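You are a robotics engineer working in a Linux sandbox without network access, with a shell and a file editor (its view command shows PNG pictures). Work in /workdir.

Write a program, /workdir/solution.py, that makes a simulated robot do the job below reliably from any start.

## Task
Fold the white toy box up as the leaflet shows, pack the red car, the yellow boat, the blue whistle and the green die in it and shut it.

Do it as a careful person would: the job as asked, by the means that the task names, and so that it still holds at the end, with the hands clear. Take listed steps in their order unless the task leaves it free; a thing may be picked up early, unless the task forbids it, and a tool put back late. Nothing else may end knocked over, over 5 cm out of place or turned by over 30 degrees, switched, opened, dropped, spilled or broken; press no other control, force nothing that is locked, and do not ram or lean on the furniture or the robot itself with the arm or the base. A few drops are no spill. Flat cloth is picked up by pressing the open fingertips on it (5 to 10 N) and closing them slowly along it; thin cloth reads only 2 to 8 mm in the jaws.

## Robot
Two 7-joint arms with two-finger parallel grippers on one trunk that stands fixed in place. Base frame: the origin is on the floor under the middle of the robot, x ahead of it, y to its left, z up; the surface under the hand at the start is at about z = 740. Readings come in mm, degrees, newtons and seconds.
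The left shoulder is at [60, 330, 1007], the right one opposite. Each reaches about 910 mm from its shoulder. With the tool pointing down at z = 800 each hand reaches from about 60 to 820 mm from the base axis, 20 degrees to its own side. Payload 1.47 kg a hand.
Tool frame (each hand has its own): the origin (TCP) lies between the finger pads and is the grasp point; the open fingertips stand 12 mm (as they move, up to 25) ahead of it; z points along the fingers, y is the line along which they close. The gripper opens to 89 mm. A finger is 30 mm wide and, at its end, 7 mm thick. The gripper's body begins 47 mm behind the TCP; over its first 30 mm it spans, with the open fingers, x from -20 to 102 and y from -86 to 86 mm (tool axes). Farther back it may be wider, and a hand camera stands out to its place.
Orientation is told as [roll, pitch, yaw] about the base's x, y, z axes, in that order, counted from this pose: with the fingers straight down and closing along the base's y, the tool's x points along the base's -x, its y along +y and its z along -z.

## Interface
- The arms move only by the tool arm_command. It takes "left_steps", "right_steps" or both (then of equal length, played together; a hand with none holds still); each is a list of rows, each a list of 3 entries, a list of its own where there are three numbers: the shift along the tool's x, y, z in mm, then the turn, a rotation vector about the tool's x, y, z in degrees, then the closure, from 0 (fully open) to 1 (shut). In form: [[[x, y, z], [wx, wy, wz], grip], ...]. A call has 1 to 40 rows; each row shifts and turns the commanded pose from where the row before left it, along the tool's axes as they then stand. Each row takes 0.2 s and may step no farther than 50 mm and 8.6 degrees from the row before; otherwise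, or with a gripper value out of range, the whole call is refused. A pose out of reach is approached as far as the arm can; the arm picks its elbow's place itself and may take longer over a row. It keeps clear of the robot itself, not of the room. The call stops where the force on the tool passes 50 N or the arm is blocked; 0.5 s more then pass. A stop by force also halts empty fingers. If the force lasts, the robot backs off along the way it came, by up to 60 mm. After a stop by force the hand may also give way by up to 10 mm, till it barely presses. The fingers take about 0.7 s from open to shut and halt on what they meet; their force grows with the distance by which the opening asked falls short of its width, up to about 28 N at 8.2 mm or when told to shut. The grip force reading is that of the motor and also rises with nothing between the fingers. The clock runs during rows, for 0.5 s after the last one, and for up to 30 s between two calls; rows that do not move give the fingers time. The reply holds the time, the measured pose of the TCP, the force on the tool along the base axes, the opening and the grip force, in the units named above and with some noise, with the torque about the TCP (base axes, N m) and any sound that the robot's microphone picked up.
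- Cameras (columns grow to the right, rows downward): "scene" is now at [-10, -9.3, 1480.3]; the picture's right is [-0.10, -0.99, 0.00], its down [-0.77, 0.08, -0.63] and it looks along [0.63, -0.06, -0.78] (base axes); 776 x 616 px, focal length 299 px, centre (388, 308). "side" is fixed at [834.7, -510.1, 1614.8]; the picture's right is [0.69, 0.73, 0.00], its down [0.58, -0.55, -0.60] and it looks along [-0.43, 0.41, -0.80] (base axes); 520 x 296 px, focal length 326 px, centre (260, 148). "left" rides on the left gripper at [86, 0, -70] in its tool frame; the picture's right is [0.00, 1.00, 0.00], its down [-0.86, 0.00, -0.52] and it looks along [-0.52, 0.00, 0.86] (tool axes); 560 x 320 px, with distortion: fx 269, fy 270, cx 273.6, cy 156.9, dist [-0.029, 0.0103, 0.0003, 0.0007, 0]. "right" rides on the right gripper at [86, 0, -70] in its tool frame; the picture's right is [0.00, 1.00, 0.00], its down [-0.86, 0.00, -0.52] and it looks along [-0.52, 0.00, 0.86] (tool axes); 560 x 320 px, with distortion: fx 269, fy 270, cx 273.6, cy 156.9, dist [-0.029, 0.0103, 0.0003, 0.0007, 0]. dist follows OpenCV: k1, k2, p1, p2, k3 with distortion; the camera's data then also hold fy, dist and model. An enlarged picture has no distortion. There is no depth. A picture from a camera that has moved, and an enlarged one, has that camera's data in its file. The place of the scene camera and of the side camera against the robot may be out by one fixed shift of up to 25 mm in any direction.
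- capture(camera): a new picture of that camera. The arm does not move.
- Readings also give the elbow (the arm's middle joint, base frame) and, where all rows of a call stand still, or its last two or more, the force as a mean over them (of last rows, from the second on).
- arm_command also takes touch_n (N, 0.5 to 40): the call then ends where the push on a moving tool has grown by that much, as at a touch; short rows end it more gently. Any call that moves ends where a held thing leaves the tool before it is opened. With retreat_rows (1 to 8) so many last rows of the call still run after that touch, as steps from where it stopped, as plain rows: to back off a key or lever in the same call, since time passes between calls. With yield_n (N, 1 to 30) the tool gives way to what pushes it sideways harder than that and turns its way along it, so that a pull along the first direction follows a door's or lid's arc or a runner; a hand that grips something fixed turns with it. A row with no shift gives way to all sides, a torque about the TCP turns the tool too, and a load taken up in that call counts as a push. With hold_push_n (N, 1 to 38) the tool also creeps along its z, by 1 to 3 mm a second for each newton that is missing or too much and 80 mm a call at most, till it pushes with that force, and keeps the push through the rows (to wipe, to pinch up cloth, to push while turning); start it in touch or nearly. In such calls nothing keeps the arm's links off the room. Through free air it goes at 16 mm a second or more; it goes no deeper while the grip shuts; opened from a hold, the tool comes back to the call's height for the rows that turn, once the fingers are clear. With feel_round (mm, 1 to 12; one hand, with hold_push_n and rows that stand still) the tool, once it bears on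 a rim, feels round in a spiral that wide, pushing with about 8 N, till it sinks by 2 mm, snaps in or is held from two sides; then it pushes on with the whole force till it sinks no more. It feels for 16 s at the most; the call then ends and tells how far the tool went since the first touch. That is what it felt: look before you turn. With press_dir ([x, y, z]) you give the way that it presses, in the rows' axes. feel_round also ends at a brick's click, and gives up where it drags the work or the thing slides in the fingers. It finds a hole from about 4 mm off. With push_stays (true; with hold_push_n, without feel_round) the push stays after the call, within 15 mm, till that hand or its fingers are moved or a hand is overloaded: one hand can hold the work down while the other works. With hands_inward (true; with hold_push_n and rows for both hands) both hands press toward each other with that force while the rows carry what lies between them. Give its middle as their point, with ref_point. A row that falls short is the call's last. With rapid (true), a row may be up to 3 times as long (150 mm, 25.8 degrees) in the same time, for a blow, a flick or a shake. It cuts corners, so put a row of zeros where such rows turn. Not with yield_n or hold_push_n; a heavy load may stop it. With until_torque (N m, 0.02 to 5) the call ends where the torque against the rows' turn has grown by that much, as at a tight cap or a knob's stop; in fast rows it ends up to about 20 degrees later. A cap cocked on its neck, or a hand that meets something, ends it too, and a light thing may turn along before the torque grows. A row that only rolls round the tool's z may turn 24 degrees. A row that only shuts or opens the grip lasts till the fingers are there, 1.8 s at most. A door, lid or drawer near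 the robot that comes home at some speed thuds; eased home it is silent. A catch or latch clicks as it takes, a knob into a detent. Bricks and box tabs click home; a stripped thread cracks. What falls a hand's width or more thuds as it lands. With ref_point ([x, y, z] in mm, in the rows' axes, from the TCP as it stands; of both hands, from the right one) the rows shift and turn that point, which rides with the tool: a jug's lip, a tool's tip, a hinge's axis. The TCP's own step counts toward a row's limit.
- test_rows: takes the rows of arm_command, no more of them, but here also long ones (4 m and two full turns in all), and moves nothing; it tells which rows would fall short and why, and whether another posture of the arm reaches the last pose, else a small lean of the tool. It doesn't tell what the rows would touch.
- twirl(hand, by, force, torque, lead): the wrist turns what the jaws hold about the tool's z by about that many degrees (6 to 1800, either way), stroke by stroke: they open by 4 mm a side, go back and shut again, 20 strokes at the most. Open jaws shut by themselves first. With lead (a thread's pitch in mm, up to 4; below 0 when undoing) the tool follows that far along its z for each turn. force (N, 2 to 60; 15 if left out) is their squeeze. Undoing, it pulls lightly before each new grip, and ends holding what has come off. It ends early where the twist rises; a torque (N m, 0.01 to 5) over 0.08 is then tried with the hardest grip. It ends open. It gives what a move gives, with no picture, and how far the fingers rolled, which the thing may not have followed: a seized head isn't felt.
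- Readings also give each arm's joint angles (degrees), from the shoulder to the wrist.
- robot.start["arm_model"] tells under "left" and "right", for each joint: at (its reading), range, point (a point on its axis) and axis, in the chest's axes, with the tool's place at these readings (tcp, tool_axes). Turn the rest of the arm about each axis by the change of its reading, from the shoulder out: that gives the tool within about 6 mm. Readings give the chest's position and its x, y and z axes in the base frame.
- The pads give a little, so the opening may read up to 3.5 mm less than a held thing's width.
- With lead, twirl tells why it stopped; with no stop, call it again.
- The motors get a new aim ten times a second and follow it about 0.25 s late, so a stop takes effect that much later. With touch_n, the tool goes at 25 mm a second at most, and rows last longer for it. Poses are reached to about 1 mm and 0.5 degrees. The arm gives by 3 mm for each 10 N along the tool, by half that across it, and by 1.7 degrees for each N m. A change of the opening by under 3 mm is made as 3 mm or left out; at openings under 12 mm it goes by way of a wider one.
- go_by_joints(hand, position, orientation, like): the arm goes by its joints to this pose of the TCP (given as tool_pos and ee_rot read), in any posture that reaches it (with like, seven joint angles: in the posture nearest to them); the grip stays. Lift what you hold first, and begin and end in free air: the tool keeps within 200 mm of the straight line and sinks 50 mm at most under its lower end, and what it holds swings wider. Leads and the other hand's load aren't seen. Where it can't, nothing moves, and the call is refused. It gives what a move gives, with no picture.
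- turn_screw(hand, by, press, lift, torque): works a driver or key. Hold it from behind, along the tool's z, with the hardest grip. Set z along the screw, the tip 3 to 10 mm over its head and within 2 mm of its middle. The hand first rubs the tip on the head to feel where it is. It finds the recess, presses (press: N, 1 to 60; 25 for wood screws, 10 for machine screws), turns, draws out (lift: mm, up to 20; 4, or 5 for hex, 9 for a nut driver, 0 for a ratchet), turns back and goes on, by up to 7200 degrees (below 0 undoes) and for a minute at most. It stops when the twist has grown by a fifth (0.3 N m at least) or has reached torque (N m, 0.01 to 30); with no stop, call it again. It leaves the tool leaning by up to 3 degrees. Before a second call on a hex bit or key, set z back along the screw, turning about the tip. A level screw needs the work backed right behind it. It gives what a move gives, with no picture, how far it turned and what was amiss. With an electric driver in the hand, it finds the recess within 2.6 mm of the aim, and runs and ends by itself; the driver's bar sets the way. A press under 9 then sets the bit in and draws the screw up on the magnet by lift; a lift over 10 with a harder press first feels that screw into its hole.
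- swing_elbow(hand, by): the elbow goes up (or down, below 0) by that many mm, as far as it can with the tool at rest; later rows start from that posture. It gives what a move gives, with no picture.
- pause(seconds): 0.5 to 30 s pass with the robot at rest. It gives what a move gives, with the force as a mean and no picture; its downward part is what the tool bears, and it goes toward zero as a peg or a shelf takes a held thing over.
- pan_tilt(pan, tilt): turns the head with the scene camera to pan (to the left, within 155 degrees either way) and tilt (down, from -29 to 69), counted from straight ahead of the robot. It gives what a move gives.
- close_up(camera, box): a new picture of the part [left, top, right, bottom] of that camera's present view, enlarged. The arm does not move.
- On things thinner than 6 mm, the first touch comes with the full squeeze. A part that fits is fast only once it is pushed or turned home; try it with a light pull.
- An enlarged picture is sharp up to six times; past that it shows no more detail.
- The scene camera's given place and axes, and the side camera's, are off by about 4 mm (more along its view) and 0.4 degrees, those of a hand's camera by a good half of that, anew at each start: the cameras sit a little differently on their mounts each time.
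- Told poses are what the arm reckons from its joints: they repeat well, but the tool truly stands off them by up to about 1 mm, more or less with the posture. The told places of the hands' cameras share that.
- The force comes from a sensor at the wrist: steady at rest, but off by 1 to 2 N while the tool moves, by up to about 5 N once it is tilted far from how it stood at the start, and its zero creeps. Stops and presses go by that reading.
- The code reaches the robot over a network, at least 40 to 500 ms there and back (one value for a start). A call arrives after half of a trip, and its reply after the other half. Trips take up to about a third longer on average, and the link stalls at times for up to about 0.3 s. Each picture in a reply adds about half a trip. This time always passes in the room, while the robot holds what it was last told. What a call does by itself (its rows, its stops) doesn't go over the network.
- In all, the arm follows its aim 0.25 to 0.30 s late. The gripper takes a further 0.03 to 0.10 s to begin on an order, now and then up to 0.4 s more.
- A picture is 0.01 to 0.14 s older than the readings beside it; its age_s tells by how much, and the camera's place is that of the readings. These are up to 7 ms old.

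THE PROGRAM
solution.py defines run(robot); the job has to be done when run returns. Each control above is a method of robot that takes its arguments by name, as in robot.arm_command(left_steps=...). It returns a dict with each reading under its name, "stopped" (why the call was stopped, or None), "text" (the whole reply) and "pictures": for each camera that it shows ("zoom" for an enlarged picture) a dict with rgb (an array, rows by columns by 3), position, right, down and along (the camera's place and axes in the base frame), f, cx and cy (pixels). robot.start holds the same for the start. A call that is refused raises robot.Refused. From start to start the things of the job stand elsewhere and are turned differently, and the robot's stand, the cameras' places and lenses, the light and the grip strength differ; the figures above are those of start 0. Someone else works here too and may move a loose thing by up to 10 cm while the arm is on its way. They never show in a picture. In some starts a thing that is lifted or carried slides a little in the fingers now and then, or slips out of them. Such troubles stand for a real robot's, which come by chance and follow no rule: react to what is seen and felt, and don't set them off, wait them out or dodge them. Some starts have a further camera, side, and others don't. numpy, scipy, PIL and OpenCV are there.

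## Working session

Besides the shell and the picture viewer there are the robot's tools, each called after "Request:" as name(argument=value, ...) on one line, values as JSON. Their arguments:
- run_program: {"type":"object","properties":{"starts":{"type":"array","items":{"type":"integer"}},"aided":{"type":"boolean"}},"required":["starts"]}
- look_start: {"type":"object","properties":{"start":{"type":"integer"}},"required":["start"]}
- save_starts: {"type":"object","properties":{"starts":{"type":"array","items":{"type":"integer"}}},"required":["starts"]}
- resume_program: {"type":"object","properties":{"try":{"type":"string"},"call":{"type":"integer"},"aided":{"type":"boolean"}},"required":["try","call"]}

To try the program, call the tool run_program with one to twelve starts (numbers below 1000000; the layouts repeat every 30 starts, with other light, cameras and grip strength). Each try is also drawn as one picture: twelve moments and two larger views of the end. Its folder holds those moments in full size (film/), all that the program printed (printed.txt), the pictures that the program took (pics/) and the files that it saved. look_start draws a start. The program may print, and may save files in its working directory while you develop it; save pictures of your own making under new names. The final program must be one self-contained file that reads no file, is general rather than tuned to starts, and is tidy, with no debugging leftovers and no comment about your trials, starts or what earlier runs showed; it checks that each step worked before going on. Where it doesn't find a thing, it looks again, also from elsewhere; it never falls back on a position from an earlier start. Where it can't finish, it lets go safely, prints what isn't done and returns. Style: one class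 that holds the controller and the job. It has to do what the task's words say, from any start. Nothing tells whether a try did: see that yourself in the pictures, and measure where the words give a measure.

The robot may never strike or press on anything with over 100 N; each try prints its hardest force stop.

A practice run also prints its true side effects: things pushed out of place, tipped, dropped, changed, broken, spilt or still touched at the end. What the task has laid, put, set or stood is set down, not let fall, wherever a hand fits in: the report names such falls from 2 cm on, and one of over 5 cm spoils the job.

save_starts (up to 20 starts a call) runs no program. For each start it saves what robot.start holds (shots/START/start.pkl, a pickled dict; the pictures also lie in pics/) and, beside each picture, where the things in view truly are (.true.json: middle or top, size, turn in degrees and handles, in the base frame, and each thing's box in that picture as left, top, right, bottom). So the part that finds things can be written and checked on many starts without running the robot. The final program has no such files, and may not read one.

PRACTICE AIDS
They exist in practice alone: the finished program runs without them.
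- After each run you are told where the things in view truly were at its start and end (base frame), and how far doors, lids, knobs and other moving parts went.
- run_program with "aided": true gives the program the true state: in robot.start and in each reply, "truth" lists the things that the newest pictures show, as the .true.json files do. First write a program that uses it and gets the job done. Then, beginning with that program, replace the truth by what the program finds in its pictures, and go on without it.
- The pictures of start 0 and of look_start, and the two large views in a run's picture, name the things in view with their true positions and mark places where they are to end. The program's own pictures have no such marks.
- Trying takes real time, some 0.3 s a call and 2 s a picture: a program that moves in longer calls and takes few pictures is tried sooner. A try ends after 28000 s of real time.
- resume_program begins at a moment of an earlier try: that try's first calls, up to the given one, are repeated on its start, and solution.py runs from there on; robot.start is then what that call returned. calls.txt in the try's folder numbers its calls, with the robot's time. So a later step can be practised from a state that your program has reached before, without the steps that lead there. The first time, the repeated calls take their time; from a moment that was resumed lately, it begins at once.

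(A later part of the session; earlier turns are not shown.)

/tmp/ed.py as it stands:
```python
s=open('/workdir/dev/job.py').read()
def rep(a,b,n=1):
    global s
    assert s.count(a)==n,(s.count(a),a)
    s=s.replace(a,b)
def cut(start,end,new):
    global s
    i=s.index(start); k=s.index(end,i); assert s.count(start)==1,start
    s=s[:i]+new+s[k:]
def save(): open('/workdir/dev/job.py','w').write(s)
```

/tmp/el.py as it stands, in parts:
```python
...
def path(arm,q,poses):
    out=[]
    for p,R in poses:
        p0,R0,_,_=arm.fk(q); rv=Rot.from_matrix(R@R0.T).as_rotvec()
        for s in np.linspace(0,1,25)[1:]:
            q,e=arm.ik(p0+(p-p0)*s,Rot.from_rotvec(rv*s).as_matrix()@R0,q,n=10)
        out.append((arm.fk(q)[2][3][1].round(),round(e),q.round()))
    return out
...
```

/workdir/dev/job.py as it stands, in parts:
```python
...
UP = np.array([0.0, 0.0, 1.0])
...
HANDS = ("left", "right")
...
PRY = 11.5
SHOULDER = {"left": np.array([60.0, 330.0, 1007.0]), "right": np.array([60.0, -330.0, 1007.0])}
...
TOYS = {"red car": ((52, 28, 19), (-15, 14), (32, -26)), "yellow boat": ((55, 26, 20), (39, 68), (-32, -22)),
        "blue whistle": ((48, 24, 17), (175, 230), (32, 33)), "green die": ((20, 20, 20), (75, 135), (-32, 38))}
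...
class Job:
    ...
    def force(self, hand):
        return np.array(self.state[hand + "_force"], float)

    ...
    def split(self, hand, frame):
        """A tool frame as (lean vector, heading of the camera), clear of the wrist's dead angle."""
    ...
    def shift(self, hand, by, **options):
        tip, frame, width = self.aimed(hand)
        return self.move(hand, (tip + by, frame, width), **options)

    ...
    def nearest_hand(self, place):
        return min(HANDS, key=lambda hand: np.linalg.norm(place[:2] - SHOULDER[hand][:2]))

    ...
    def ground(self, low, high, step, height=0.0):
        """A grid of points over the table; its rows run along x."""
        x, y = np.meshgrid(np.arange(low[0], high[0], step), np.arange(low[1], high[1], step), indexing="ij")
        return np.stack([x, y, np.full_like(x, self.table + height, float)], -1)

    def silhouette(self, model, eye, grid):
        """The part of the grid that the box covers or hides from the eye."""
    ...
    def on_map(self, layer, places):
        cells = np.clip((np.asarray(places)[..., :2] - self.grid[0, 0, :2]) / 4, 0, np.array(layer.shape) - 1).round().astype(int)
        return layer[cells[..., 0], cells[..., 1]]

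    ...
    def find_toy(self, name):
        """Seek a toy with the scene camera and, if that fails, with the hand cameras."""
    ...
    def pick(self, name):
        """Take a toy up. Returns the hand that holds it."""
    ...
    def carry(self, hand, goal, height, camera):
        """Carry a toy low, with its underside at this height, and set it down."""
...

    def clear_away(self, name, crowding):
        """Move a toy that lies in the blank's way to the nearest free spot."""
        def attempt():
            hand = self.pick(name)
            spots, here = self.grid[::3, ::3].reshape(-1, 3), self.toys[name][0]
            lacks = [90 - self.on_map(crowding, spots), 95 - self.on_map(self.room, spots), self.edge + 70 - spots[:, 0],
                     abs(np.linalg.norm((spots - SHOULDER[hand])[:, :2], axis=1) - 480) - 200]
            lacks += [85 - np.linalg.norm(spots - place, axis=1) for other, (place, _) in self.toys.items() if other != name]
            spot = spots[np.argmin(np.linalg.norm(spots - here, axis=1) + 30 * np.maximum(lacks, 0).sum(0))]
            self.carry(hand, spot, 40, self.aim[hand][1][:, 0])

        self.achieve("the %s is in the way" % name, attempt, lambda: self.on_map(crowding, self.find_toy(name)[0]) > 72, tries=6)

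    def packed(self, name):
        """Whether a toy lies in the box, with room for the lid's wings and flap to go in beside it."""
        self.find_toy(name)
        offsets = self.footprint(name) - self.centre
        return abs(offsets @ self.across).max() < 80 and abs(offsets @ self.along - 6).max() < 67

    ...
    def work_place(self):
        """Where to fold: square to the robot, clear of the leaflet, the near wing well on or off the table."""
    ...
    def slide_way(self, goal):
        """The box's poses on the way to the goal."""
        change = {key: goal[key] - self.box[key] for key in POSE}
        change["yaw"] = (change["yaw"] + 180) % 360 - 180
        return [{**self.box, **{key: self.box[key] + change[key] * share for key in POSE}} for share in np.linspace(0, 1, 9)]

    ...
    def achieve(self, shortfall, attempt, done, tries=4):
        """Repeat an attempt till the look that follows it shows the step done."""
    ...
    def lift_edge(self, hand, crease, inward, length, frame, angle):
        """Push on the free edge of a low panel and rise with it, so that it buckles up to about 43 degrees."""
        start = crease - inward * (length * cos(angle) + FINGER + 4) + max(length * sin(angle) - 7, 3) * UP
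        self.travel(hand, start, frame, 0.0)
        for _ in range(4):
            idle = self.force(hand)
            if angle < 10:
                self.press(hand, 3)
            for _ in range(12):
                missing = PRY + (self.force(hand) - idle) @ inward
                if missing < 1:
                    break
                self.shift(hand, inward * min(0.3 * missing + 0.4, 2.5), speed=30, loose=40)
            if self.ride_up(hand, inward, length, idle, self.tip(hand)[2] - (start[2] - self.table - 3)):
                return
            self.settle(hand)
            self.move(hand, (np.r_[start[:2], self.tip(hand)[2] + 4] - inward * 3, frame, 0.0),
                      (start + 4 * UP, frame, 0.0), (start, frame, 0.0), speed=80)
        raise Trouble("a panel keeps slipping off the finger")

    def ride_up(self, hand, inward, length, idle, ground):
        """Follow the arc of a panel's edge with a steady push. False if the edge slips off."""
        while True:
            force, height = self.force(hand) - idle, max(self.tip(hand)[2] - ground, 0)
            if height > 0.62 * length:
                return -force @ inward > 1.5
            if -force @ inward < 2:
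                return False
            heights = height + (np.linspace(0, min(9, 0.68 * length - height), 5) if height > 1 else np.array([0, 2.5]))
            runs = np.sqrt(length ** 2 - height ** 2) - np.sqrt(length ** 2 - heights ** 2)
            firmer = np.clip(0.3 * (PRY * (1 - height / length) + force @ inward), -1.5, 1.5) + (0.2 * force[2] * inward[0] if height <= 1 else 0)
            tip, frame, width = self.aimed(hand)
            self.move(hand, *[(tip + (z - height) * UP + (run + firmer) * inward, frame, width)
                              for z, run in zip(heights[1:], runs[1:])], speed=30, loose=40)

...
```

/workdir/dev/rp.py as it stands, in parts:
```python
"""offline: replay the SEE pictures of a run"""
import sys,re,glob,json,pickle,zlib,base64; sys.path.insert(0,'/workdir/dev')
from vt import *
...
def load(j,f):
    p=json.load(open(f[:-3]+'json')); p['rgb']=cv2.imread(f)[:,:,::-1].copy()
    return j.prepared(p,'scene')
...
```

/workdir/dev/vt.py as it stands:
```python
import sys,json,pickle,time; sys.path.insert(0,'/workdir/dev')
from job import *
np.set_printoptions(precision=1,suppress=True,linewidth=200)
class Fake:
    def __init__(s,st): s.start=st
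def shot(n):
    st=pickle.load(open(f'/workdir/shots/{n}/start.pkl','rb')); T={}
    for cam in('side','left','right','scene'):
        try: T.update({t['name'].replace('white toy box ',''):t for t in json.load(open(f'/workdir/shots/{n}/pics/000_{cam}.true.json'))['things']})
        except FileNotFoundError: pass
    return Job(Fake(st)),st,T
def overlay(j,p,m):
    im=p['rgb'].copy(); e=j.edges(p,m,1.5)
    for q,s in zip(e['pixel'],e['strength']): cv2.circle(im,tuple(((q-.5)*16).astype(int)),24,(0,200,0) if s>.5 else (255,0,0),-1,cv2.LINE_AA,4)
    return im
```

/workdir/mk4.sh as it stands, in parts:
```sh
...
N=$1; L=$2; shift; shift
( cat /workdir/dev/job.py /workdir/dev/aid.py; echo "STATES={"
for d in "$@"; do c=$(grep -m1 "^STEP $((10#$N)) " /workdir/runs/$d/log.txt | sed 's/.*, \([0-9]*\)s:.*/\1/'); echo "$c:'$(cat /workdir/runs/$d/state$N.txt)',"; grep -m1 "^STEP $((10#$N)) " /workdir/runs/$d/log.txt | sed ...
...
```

Request:
resume_program(try="063_start13", call=87, aided=true)

```text
start 13: the program ran to its end; ended at 202 s after 95 calls; force stops 2, the hardest at 50 N; side effects: none; picture: runs/072_start13/film.png
truly, at the start (base frame, mm): white toy box middle [416.0, -34.0, 741.0], turned -160.0 degrees; red car middle [420.0, 374.0, 749.0], turned -160.0 degrees; white toy box inside top [416.0, -35.0, 742.0], turned -160.0 degrees; yellow boat middle [664.0, -239.0, 750.0], turned -44.0 degrees; blue whistle middle [324.0, -376.0, 748.0], turned -75.0 degrees; green die middle [499.0, 242.0, 750.0], turned -19.0 degrees; white toy box inner wall middle [363.0, 111.0, 741.0], turned to -0.0 degrees (shut 90.0, open 0.0); white toy box left front ear middle [487.0, 97.0, 741.0], turned to -0.0 degrees (shut 90.0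, open 0.0); white toy box wall top middle [373.0, 85.0, 741.0], turned to -0.0 degrees (shut 90.0, open 0.0); white toy box right lid wing middle [387.0, -254.0, 741.0], turned to 0.0 degrees (shut 90.0, open 0.0); white toy box lid middle [482.0, -215.0, 741.0], turned to 0.0 degrees (shut 90.0, open 0.0); white toy box front wall middle [382.0, 58.0, 741.0], turned to -0.0 degrees (shut 90.0, open 0.0); white toy box right back ear middle [345.0, -164.0, 741.0], turned to 0.0 degrees (shut 90.0, open 0.0); white toy box back wall middle [450.0, -127.0, 741.0], turned to -0.0 degrees (shut 90.0, open 0.0); white toy box lid flap middle [513.0, -300.0, 741.0], turned to 0.0 degrees (shut 90.0, open 0.0); white toy box left side middle [521.0, 4.0, 741.0], turned to -0.0 degrees (shut 90.0, open 0.0)
truly, at the end (base frame, mm): white toy box middle [417.0, -34.0, 741.0], turned -160.0 degrees; red car middle [420.0, 374.0, 749.0], turned -160.0 degrees; white toy box inside top [417.0, -35.0, 742.0], turned -160.0 degrees; yellow boat middle [683.0, -276.0, 750.0], turned -41.0 degrees; blue whistle middle [324.0, -376.0, 748.0], turned -75.0 degrees; green die middle [533.0, 284.0, 750.0], turned -18.0 degrees; white toy box right side middle [311.0, -72.0, 741.0], turned to 0.0 degrees (shut 90.0, open 0.0); white toy box right back ear middle [345.0, -164.0, 741.0], turned to 0.0 degrees (shut 90.0, open 0.0); white toy box right front ear middle [278.0, 21.0, 741.0], turned to -0.0 degrees (shut 90.0, open 0.0); white toy box back wall middle [450.0, -126.0, 741.0], turned to 0.0 degrees (shut 90.0, open 0.0); white toy box right lid wing middle [387.0, -253.0, 741.0], turned to 0.0 degrees (shut 90.0, open 0.0); white toy box front wall middle [383.0, 58.0,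 741.0], turned to 0.0 degrees (shut 90.0, open 0.0); white toy box wall top middle [373.0, 85.0, 741.0], turned to -0.0 degrees (shut 90.0, open 0.0); white toy box lid middle [483.0, -215.0, 741.0], turned to -0.0 degrees (shut 90.0, open 0.0); white toy box inner wall middle [364.0, 111.0, 741.0], turned to -0.0 degrees (shut 90.0, open 0.0); white toy box left side middle [522.0, 5.0, 741.0], turned to 0.0 degrees (shut 90.0, open 0.0)
truly, parts that move: white toy box inner wall turns from 90 (shut) to 0 (open) degrees: -0 at the start, -0 to -0 on the way, -0 at the end; white toy box left front ear turns from 90 (shut) to 0 (open) degrees: -0 at the start, -0 to -0 on the way, -0 at the end; white toy box wall top turns from 90 (shut) to 0 (open) degrees: -0 at the start, -0 to -0 on the way, -0 at the end; white toy box right lid wing turns from 90 (shut) to 0 (open) degrees: 0 at the start, 0 to 0 on the way, 0 at the end; white toy box lid turns from 90 (shut) to 0 (open) degrees: 0 at the start, 0 to 0 on the way, -0 at the end; white toy box front wall turns from 90 (shut) to 0 (open) degrees: -0 at the start, -0 to -0 on the way, 0 at the end; white toy box right back ear turns from 90 (shut) to 0 (open) degrees: 0 at the start, 0 to 0 on the way, 0 at the end; white toy box back wall turns from 90 (shut) to 0 (open) degrees: -0 at the start, -0 to -0 on the way, 0 at the end
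95 202s r[-167.4   19.9    2.1] w0.0 e260 L[0 0 0] R[0 0 0]    
ANGLES Rs=0.0 Ls=0.0 fw=0.0 top=-0.0 in=-0.0 bw=0.0 lid=-0.0 flap=0.0 Rw=0.0 Rfe=-0.0 Rbe=0.0
```

```bash
cd /workdir && awk '/TRIAL/{printf "\n%s %s: ",$2,$3} /STOP/{printf "STOP "} /^[0-9]+ .* r\[/{match($0,/r\[[^]]*\]/); p=substr($0,RSTART+2,RLENGTH-3); split(p,q," "); match($0,/R\[[^]]*\]/); f=substr($0,RSTART+2,RLENGTH-3); split(f,g," "); printf "(%s %s|%s %s) ",q[1],q[3],g[1],g[3]}' runs/072_start13/log.txt
```

```text
(-167.3 139.6|0 0) (-167.2 3.5|0 0) 
30 0: (-167.1 -0.2|0 0) (-167.7 -1.|0 1) (-167.8 -1.1|-1 5) (-166.1 -1.2|-2 6) (-163.1 -1.1|-1 2) STOP (-163.4 3.7|0 0) (-167.5 2.9|0 0) 
30 0: (-168.1 -0.5|0 0) (-167.9 -1.|-2 4) (-165.6 -1.|-1 3) STOP (-165.9 3.7|0 0) (-167.9 2.8|0 0) 
30 0: (-167.7 -0.6|0 0) (-167.7 -1.|-1 3) (-165.5 -1.1|-2 5) (-162.7 -1.1|-2 5) (-160.2 -1.1|-1 5) (-157.4 -1.3|-3 8) (-157.5 3.3|0 0) (-168.1 2.4|0 0) 
4 0: (-168.2 -1.|0 0) (-168.2 -1.1|-2 5) (-168.2 -1.1|-2 5) (-165.9 -1.1|-2 6) (-163.9 -1.1|-3 5) (-161.4 -1.1|0 0) (-158.3 -1.2|-2 5) (-158.5 3.3|0 0) (-167.6 2.4|0 0) 
4 0: (-168.2 -1.2|0 0) (-168.2 -1.2|-2 6) (-168.3 -1.2|0 0) (-164.8 -1.|0 0) (-163.1 -1.|0 0) (-160.9 -0.9|0 0) (-158.5 -0.8|0 0) (-158.7 3.4|0 0) (-166.8 2.8|0 0) 
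4 0: (-167.6 -1.1|0 2) (-165.2 -1.|0 0) (-163.3 -1.|0 0) (-160.3 -1.2|0 0) (-158.4 -1.1|0 0) (-157.6 3.9|0 0) (-166.3 3.|0 0) 
30 1: (-167.1 -1.1|0 1) (-164.6 -0.9|0 0) (-162.1 -1.|0 0) (-159.8 -1.1|-2 5) (-156.9 -1.1|0 0) (-156.9 4.3|0 0) (-167.3 3.6|0 0) 
30 1: (-167.4 0.2|0 0) (-167.7 -0.8|0 0) (-167.4 -0.9|1 3) (-165.4 -1.1|0 4) (-163.7 -1.1|-1 1) (-161.1 -0.8|0 1) (-157.6 -0.9|0 0) (-158.3 3.6|0 0) (-167.5 2.6|0 0) 
30 1: (-168.4 -1.|0 1) (-168.3 -1.|-1 5) (-165.7 -1.|0 0) (-164.1 -1.|0 0) (-160.1 -1.1|0 0) (-158.5 -0.8|0 0) (-158.5 3.7|0 0) (-166.9 2.7|0 0) 
4 1: (-167.4 -0.9|0 3) (-165.8 -1.|0 0) (-163.2 -1.1|0 0) (-160.8 -1.|-2 6) (-158. -0.9|0 0) (-157.6 4.8|0 0) (-167. 3.7|0 0) 
4 1: (-167.1 0.1|0 0) (-167.7 -1.1|0 0) (-167.6 -1.1|1 3) (-166.2 -1.1|-2 6) (-163.5 -1.1|0 0) (-160.9 -0.5|0 0) (-158.4 -0.3|0 0) (-158.5 4.|0 0) (-167.3 3.|0 0) 
4 1: (-167.4 -1.|0 2) (-165.5 -0.8|0 0) (-162.7 -1.1|-1 4) (-160.6 -1.|0 0) (-158.4 -1.|-3 6) (-158.3 3.1|0 0) (-167.4 2.1|0 0) 
```

```bash
cd /workdir && python3 - <<'EOF'
exec(open('/tmp/ed.py').read())
rep('''                missing = PRY + (self.force(hand) - idle) @ inward
                if missing < 1:
                    break
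                self.shift(hand, inward * min(0.3 * missing + 0.4, 2.5), speed=30, loose=40)
''','''                force = self.force(hand) - idle
                if (missing := PRY + force @ inward) < 1:
                    break
                # Pushing away from the shoulder digs the fingertip in, so it is eased up as it goes.
                self.shift(hand, inward * min(0.3 * missing + 0.4, 2.5) + 0.2 * max(force[2] - 3, 0) * UP, speed=6, loose=40)
''')
rep('''            if height > 0.62 * length:
                return -force @ inward > 1.5
            if -force @ inward < 2:
                return False
''','''            if -force @ inward < 1 or height > 0.62 * length:
                return -force @ inward >= 1
''')
save()
EOF
grep -n "TOY\|Trying\|Could\|STEP\|goal" runs/063_start10/log.txt | cut -c1-170 | head -60
```

```text
1:STEP 0 at call 0, 0s: find the blank and the toys
33:  TOY 36 scene red car misfit 0.41 [649.1 460.6] err[ -2.9 -10.4   1. ]
34:  TOY 38 scene yellow boat misfit 0.27 [ 556.5 -190.6] err[-3.5  4.4 -2.4]
35:  TOY 40 scene blue whistle misfit 0.26 [ 697.7 -264.9] err[-6.3  3.1  1.6]
36:  TOY 42 scene green die misfit 0.23 [581. 396.] err[-1.   1.   8.8]
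37:  table 741.0 edge 410 mount [10.8 11.7  1.6  0.   0.   0. ] goal {'x': np.float64(506.0), 'y': np.float64(50.0), 'yaw': np.float64(-90.0)}
38:STEP 1 at call 42, 58s: fold up the near side
39:  TOY 44 scene red car misfit 0.41 [649.  460.6] err[ -3.  -10.4   1. ]
40:  TOY 46 scene yellow boat misfit 0.22 [ 556.4 -190.6] err[-3.6  4.4  2.4]
41:  TOY 48 scene yellow boat misfit 0.23 [ 556.4 -190.9] err[-3.6  4.1  2.4]
44:  TOY 51 right yellow boat misfit 0.13 [ 563.1 -189.4] err[3.1 5.6 2.4]
54:  TOY 62 scene yellow boat misfit 0.31 [ 704.6 -173.4] err[-5.4  3.6  2.4]
55:  TOY 64 scene yellow boat misfit 0.31 [ 704.4 -173.2] err[-5.6  3.8  2.4]
58:  TOY 67 right yellow boat misfit 0.13 [ 712.5 -171.4] err[2.5 5.6 0.4]
68:  TOY 78 scene yellow boat misfit 0.31 [ 704.3 -173.3] err[-4.7  3.7  2.4]
69:  TOY 80 scene yellow boat misfit 0.31 [ 704.3 -173.2] err[-4.7  3.8 -6.5]
72:  TOY 83 right yellow boat misfit 0.14 [ 712.4 -171.5] err[3.4 5.5 2.4]
82:  TOY 94 scene yellow boat misfit 0.27 [ 704.5 -173.5] err[-5.5  3.5 -9. ]
83:  TOY 96 scene yellow boat misfit 0.30 [ 704.4 -173.7] err[-5.6  3.3 -6.3]
86:  TOY 99 right yellow boat misfit 0.12 [ 713.1 -171.9] err[3.1 5.1 2.4]
96:  TOY 110 scene yellow boat misfit 0.33 [ 704.7 -174.3] err[-5.3  3.7 -3. ]
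97:  TOY 112 scene yellow boat misfit 0.33 [ 704.8 -174.6] err[-5.2  3.4  2.4]
100:  TOY 115 right yellow boat misfit 0.14 [ 712.9 -172.6] err[2.9 5.4 2.4]
110:  TOY 126 scene yellow boat misfit 0.30 [ 704.7 -173.9] err[-5.3  4.1  0.4]
111:  TOY 128 scene yellow boat misfit 0.29 [ 704.6 -173.8] err[-5.4  4.2 -4.7]
114:  TOY 131 right yellow boat misfit 0.14 [ 712.9 -172.3] err[2.9 5.7 2.4]
124:  TOY 142 scene yellow boat misfit 0.30 [ 704.4 -172.8] err[-5.6  4.2 -7.3]
125:Could not fold up the near side: the yellow boat is in the way
126:STEP 1 at call 142, 186s: fold up the near side
127:  TOY 144 scene red car misfit 0.44 [649.  460.5] err[ -3.  -10.5   1. ]
128:  TOY 146 scene yellow boat misfit 0.32 [ 704.5 -172.8] err[-5.5  4.2  1.4]
129:  TOY 148 scene yellow boat misfit 0.31 [ 704.5 -172.8] err[-5.5  4.2  1.4]
132:  TOY 151 right yellow boat misfit 0.14 [ 712.4 -170.7] err[2.4 6.3 1.4]
142:  TOY 162 scene yellow boat misfit 0.31 [ 703.1 -173.6] err[-4.9  3.4  1.4]
143:  TOY 164 scene yellow boat misfit 0.31 [ 703.2 -173.7] err[-4.8  3.3  1.4]
146:  TOY 167 right yellow boat misfit 0.14 [ 711.1 -171.9] err[3.1 5.1 1.4]
156:  TOY 178 scene yellow boat misfit 0.32 [ 704.5 -174.2] err[-5.5  3.8  1.4]
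157:  TOY 180 scene yellow boat misfit 0.32 [ 704.5 -174.2] err[-5.5  3.8  1.4]
160:  TOY 183 right yellow boat misfit 0.14 [ 712.5 -172.5] err[2.5 5.5 1.4]
170:  TOY 194 scene yellow boat misfit 0.30 [ 704.8 -172.9] err[-5.2  4.1 -6.7]
171:  TOY 196 scene yellow boat misfit 0.30 [ 705.1 -173. ] err[-4.9  4.  -1.3]
174:  TOY 199 right yellow boat misfit 0.12 [ 713.1 -171.2] err[3.1 5.8 4.6]
184:  TOY 210 scene yellow boat misfit 0.31 [ 703.9 -174.5] err[-5.1  3.5  0.4]
185:  TOY 212 scene yellow boat misfit 0.31 [ 703.9 -174.5] err[-5.1  3.5  0.4]
188:  TOY 215 right yellow boat misfit 0.14 [ 712.  -172.6] err[3.  5.4 0.4]
198:  TOY 226 scene yellow boat misfit 0.31 [ 704.5 -173.4] err[-5.5  3.6  0.4]
199:  TOY 228 scene yellow boat misfit 0.31 [ 704.4 -173.5] err[-5.6  3.5 -2.7]
202:  TOY 231 right yellow boat misfit 0.11 [ 712.2 -171.8] err[2.2 5.2 5.2]
212:  TOY 242 scene yellow boat misfit 0.31 [ 705.2 -173.5] err[-5.8  3.5 -6.9]
213:Could not fold up the near side: the yellow boat is in the way
214:STEP 1 at call 242, 308s: fold up the near side
215:  TOY 244 scene red car misfit 0.41 [649.  460.6] err[ -3.  -10.4   1. ]
216:  TOY 246 scene yellow boat misfit 0.31 [ 705.3 -173.4] err[-5.7  3.6  1. ]
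217:  TOY 248 scene yellow boat misfit 0.30 [ 705.3 -173.5] err[-5.7  3.5 -6.5]
220:  TOY 251 right yellow boat misfit 0.11 [ 713.5 -171.8] err[ 2.5  5.2 -4.6]
230:  TOY 262 scene yellow boat misfit 0.30 [ 703.6 -173.1] err[-5.4  3.9 -0.6]
231:  TOY 264 scene yellow boat misfit 0.29 [ 703.3 -173.6] err[-5.7  3.4 -0.6]
234:  TOY 267 right yellow boat misfit 0.11 [ 711.3 -171.7] err[2.3 5.3 5.1]
244:  TOY 278 scene yellow boat misfit 0.31 [ 703.9 -173.5] err[-5.1  3.5 -1.6]
245:  TOY 280 scene yellow boat misfit 0.31 [ 704.2 -173.3] err[-4.8  3.7 -1.6]
```

```bash
cd /workdir && cat dev/rp.py | head -30; cat > /tmp/s7.py <<'EOF'
import sys,pickle,zlib,base64,numpy as np,cv2
sys.path.insert(0,'/workdir/dev')
exec(open('/workdir/dev/job.py').read())
import matplotlib; matplotlib.use('Agg'); import matplotlib.pyplot as plt
class R: start=pickle.load(open('/workdir/shots/0/start.pkl','rb'))
runs=sys.argv[1:]
fig,ax=plt.subplots(len(runs),2,figsize=(16,5.5*len(runs)),squeeze=False)
for k,run in enumerate(runs):
    j=Job(R); j.__dict__.update(pickle.loads(zlib.decompress(base64.b64decode(open('/workdir/runs/%s/state01.txt'%run).read())))); j.grid=j.ground((100,-700),(1100,700),4.0); j.room=j.room.astype(np.float32)
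    goal=j.work_place()
    swept = np.bitwise_or.reduce([j.silhouette(m, 1e5 * UP, j.grid) for m in j.slide_way(goal)])
    crowding = 4 * cv2.distanceTransform(1 - swept, cv2.DIST_L2, 5)
    ext=(700,-700,100,1100)
    ax[k,0].imshow(np.minimum(j.room,150)[::-1,::-1]*(1-.5*swept[::-1,::-1]),extent=ext)
    ax[k,0].contour(j.grid[...,1],j.grid[...,0],crowding,[72,90],colors='r'); ax[k,0].contour(j.grid[...,1],j.grid[...,0],j.room,[95],colors='w')
    for h in HANDS: ax[k,0].contour(j.grid[...,1],j.grid[...,0],np.linalg.norm((j.grid-SHOULDER[h])[...,:2],axis=-1),[280,680],colors='k')
    ax[k,0].axhline(j.edge+70)
    for n,(p,a) in j.toys.items(): ax[k,0].plot(p[1],p[0],'o',color=n.split()[0],mec='k',ms=10)
    import glob
    ax[k,1].imshow(plt.imread(sorted(glob.glob('/workdir/runs/%s/pics/*scene.png'%run))[1]))
plt.tight_layout(); plt.savefig('/tmp/s7.png',dpi=80)
EOF
python3 /tmp/s7.py 063_start10; grep -n "TOY.*scene yellow" runs/063_start10/log.txt | sed -n 30,40p | cut -c1-100
```

```text
"""offline: replay the SEE pictures of a run"""
import sys,re,glob,json,pickle,zlib,base64; sys.path.insert(0,'/workdir/dev')
from vt import *
MINE={'floor':'tilt','front wall':'fw','wall top':'top','inner wall':'in','back wall':'bw','lid':'lid','flap':'flap','near side':'ns','far side':'fs','near front ear':'nfe','far front ear':'ffe','near back ear':'nbe','far back ear':'fbe','near wing':'nw','far wing':'fw_'}
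BACK={v:k for k,v in MINE.items()}
def sees(run):
    d='/workdir/runs/'+run; j,st,_=shot(0)
    j.__dict__.update(pickle.loads(zlib.decompress(base64.b64decode(open(sorted(glob.glob(d+'/state*.txt'))[0]).read()))))
    for h in HANDS:
        j.state[h+'_tool_pos']=[400,SHOULDER[h][1]*.95,1040]; j.state[h+'_ee_rot']=[0,0,180]; j.state[h+'_elbow']=[60,SHOULDER[h][1],1300]
    pics=[f for f in sorted(glob.glob(d+'/pics/*.png')) if '/000_' not in f]
    calls=[int(l.split()[0]) for l in open(d+'/calls.txt') if l.split()[-1] in('capture','close_up')]
    pic=dict(zip(calls,pics)); T={}; out=[]; step=-1; parked={'l':True,'r':True}; ctrl=''
    for l in open(d+'/log.txt'):
        if l.startswith('STEP'): step=int(l.split()[1])
        if re.match(r'\d+ ',l):
            T.update({k:float(v) for k,v in re.findall(r'(\w+)=(-?\d+)',l)})
            m=re.match(r'\d+ \d+s( \w+)? ([lr])\[',l)
            if m: parked[m[2]]=m[1]==' go_by_joints' and '27' in l.split(']')[0][-7:]
        m=re.match(r'  SEE (\d+) scene ([\d.]+) \[([^]]*)\]',l)
        if m and step>0 and int(m[1]) in pic:
            model={**dict.fromkeys(PANELS,0.),**dict(zip(POSE,map(float,m[3].split()))),**{BACK[k]:float(v) for k,v in re.findall(r'(\w+)=(-?\d+)',l)}}
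            s=np.sin(np.radians(model['yaw']))>0
            nf={'L':'near' if s else 'far','R':'far' if s else 'near'}
            truth={}
            for k,v in T.items():
                name={'fw':'front wall','top':'wall top','in':'inner wall','bw':'back wall','lid':'lid','flap':'flap'}.get(k) or (k[0] in nf and nf[k[0]]+{'s':' side','fe':' front ear','be':' back ear','w':' wing'}[k[1:]])
                if name: truth[name]=v
            out.append(dict(n=int(m[1]),step=step,model=model,truth=truth,parked=all(parked.values()),file=pic[int(m[1])]))
    return j,out
230:  TOY 262 scene yellow boat misfit 0.30 [ 703.6 -173.1] err[-5.4  3.9 -0.6]
231:  TOY 264 scene yellow boat misfit 0.29 [ 703.3 -173.6] err[-5.7  3.4 -0.6]
244:  TOY 278 scene yellow boat misfit 0.31 [ 703.9 -173.5] err[-5.1  3.5 -1.6]
245:  TOY 280 scene yellow boat misfit 0.31 [ 704.2 -173.3] err[-4.8  3.7 -1.6]
258:  TOY 294 scene yellow boat misfit 0.31 [ 703.6 -173.7] err[-5.4  3.3 -1.6]
259:  TOY 296 scene yellow boat misfit 0.29 [ 703.3 -173.7] err[-5.7  3.3 -6. ]
272:  TOY 310 scene yellow boat misfit 0.28 [ 703.6 -174.5] err[-5.4  3.5 -7.7]
273:  TOY 312 scene yellow boat misfit 0.32 [ 703.9 -174.5] err[-5.1  3.5 -0.6]
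285:  TOY 324 scene yellow boat misfit 0.30 [ 747.5 -112.2] err[-5.5  2.8 -6. ]
336:  TOY 381 scene yellow boat misfit 0.28 [ 747.3 -112.3] err[-5.7  2.7 -7.7]
636:  TOY 676 scene yellow boat misfit 0.33 [ 747.8 -112.2] err[-5.2  2.8 -3.7]Traceback (most recent call last):
  File "/tmp/s7.py", line 4, in <module>
    import matplotlib; matplotlib.use('Agg'); import matplotlib.pyplot as plt
    ^^^^^^^^^^^^^^^^^
ModuleNotFoundError: No module named 'matplotlib'
```

View /tmp/s7.png

```text
The path /tmp/s7.png does not exist. Please provide a valid path.
```

```bash
cd /workdir && cat > /tmp/s7.py <<'EOF'
import sys,pickle,zlib,base64,numpy as np,cv2,glob
exec(open('/workdir/dev/job.py').read())
class R: start=pickle.load(open('/workdir/shots/0/start.pkl','rb'))
out=[]
for k,run in enumerate(sys.argv[1:]):
    j=Job(R); j.__dict__.update(pickle.loads(zlib.decompress(base64.b64decode(open('/workdir/runs/%s/state01.txt'%run).read())))); j.grid=j.ground((100,-700),(1100,700),4.0); j.room=j.room.astype(np.float32)
    goal=j.work_place()
    swept = np.bitwise_or.reduce([j.silhouette(m, 1e5 * UP, j.grid) for m in j.slide_way(goal)])
    crowding = 4 * cv2.distanceTransform(1 - swept, cv2.DIST_L2, 5)
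    im=np.zeros(swept.shape+(3,),np.uint8)+np.minimum(j.room,150)[...,None].astype(np.uint8)
    im[swept>0]=(200,200,200)
    def line(f,v,c): im[abs(f-v)<2.1]=c
    line(crowding,72,(0,0,255)); line(crowding,90,(0,0,160)); line(j.room,95,(255,255,255)); line(j.grid[...,0],j.edge+70,(255,255,0))
    for h in HANDS:
        for v in (280,680): line(np.linalg.norm((j.grid-SHOULDER[h])[...,:2],axis=-1),v,(0,160,0))
    for n,(p,a) in j.toys.items(): im[np.linalg.norm(j.grid-p,axis=-1)<16]={'r':(0,0,255),'y':(0,255,255),'b':(255,0,0),'g':(0,255,0)}[n[0]]
    im=cv2.resize(im[::-1,::-1],None,fx=2,fy=2,interpolation=0)
    p=cv2.imread(sorted(glob.glob('/workdir/runs/%s/pics/*scene.png'%run))[1])[60:560]
    out.append(np.hstack([im,p]))
cv2.imwrite('/tmp/s7.png',np.vstack(out))
EOF
python3 /tmp/s7.py 063_start10
```

```text
(no output)
```

View /tmp/s7.png

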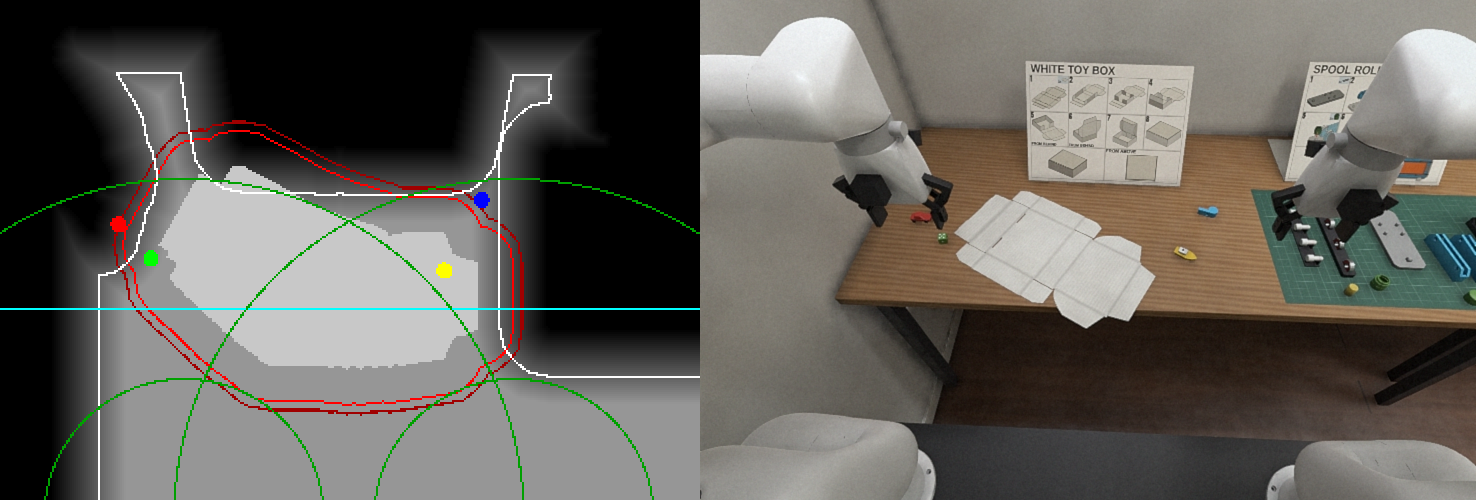

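```bash
cd /workdir && python3 - <<'EOF'
exec(open('/tmp/ed.py').read())
cut('    def clear_away(self, name, crowding):','    def packed(self, name):','''    def free_spot(self, name, crowding):
        """The nearest spot for a toy that is, as far as can be, out of the blank's way, in reach and clear of other things."""
        spots, here = self.grid[::3, ::3].reshape(-1, 3), self.toys[name][0]
        reach = np.linalg.norm((spots - SHOULDER[self.nearest_hand(here)])[:, :2], axis=1)
        lacks = [1.5 * (88 - self.on_map(crowding, spots)), 0.7 * (95 - self.on_map(self.room, spots)),
                 2 * (self.edge + 70 - spots[:, 0]), abs(reach - 480) - 200]
        lacks += [85 - np.linalg.norm(spots - place, axis=1) for other, (place, _) in self.toys.items() if other != name]
        return spots[np.argmin(np.linalg.norm(spots - here, axis=1) + (np.maximum(lacks, 0) ** 2).sum(0))]

    def clear_away(self, name, crowding):
        """Move a toy that lies in the blank's way."""
        def attempt():
            hand = self.pick(name)
            self.carry(hand, self.free_spot(name, crowding), 40, self.aim[hand][1][:, 0])

        def done():
            here = self.find_toy(name)[0]
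            return self.on_map(crowding, here) > 72 or np.linalg.norm(self.free_spot(name, crowding) - here) < 20

        self.achieve("the %s is in the way" % name, attempt, done, tries=6)

''')
save()
EOF
cat >> /tmp/s7.py <<'EOF'
EOF
python3 - <<'EOF'
s=open('/tmp/s7.py').read()
s=s.replace("    im=cv2.resize","""    for n in TOYS:
        if j.on_map(crowding,j.toys[n][0])<=72:
            p=j.free_spot(n,crowding); print(run,n,j.toys[n][0][:2].round(),p[:2],'crowd %.0f room %.0f'%(j.on_map(crowding,p),j.on_map(j.room,p)),'reach %.0f'%np.linalg.norm((p-SHOULDER[j.nearest_hand(p)])[:2]),'edge',p[0]-j.edge); j.toys[n]=(p,j.toys[n][1])
            im[np.linalg.norm(j.grid-p,axis=-1)<9]=(255,0,255)
    im=cv2.resize""")
open('/tmp/s7.py','w').write(s)
EOF
python3 /tmp/s7.py $(for i in 0 1 2 3 4 5 6 7 8 9 10 11 12 13 15 17 19; do ls -d runs/06[013]_start$i/state01.txt runs/05*_start$i/state01.txt 2>/dev/null | sort | tail -1 | cut -d/ -f2; done)
```

```text
059_start0 red car [569. 208.] [568. 320.] crowd 88 room 172 reach 508 edge 207.5
059_start2 yellow boat [ 555. -328.] [ 568. -376.] crowd 92 room 124 reach 510 edge 156.5
059_start2 green die [506. 163.] [508. 320.] crowd 88 room 176 reach 448 edge 96.5
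063_start3 red car [633. 336.] [628. 368.] crowd 90 room 128 reach 569 edge 216.5
063_start3 yellow boat [ 587. -241.] [ 664. -280.] crowd 91 room 168 reach 606 edge 252.5
063_start3 blue whistle [ 507. -238.] [ 508. -352.] crowd 96 room 148 reach 449 edge 96.5
052_start4 yellow boat [ 591. -254.] [ 628. -292.] crowd 90 room 108 reach 569 edge 264.5
052_start4 green die [530. 326.] [532. 380.] crowd 88 room 174 reach 475 edge 168.5
061_start5 green die [638. 277.] [544. 344.] crowd 95 room 152 reach 484 edge 84.5
059_start6 red car [403.  70.] [436. 320.] crowd 87 room 176 reach 376 edge 75.5
059_start6 blue whistle [ 680. -282.] [ 652. -328.] crowd 92 room 160 reach 592 edge 291.5
059_start6 green die [546. 309.] [520. 344.] crowd 88 room 152 reach 460 edge 159.5
063_start7 yellow boat [ 402. -239.] [ 508. -352.] crowd 86 room 97 reach 449 edge 147.5
063_start8 yellow boat [ 691. -177.] [ 724. -184.] crowd 92 room 149 reach 680 edge 314.0
063_start8 blue whistle [ 526. -196.] [ 652. -292.] crowd 87 room 108 reach 593 edge 242.0
063_start8 green die [440. 271.] [484. 440.] crowd 94 room 152 reach 438 edge 74.0
061_start9 red car [671. 316.] [688. 320.] crowd 87 room 95 reach 628 edge 329.0
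063_start10 yellow boat [ 556. -191.] [ 724. -184.] crowd 92 room 80 reach 680 edge 314.0
063_start10 green die [581. 396.] [556. 452.] crowd 89 room 103 reach 511 edge 146.0
063_start11 yellow boat [ 435. -157.] [ 700. -304.] crowd 87 room 96 reach 641 edge 339.5
063_start11 blue whistle [ 799. -174.] [ 616. -328.] crowd 80 room 72 reach 556 edge 255.5
063_start12 green die [523. 262.] [616. 332.] crowd 98 room 175 reach 556 edge 204.5
063_start13 yellow boat [ 660. -235.] [ 688. -280.] crowd 93 room 99 reach 630 edge 477.5
063_start13 green die [499. 241.] [532. 284.] crowd 92 room 99 reach 474 edge 321.5
061_start15 yellow boat [503. -18.] [ 712. -292.] crowd 93 room 108 reach 653 edge 252.5
063_start17 red car [590. 321.] [592. 368.] crowd 89 room 124 reach 533 edge 183.5
063_start17 yellow boat [ 553. -295.] [ 568. -328.] crowd 96 room 172 reach 508 edge 159.5
061_start19 yellow boat [ 625. -222.] [ 676. -268.] crowd 87 room 132 reach 619 edge 315.5
061_start19 blue whistle [ 454. -306.] [ 748. -304.] crowd 160 room 97 reach 688 edge 387.5
061_start19 green die [450. 387.] [448. 416.] crowd 88 room 180 reach 397 edge 87.5
```

View /workdir/dev/leaf.png

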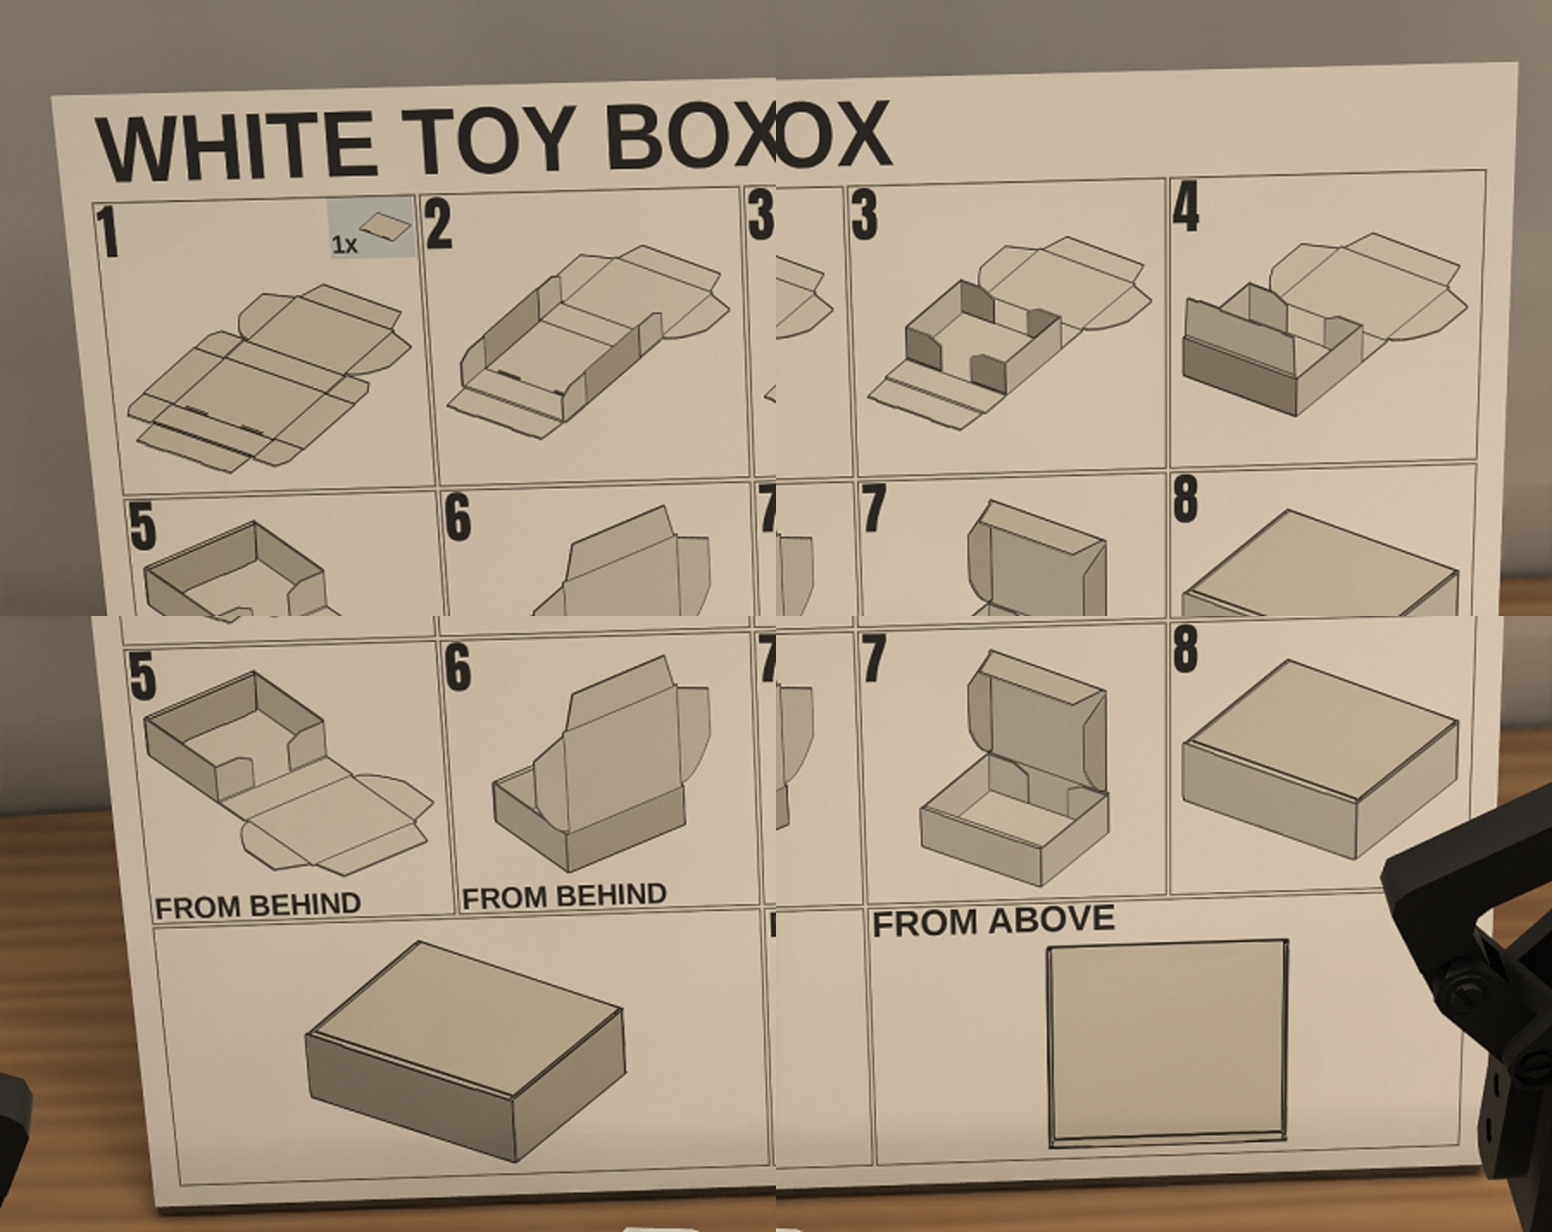

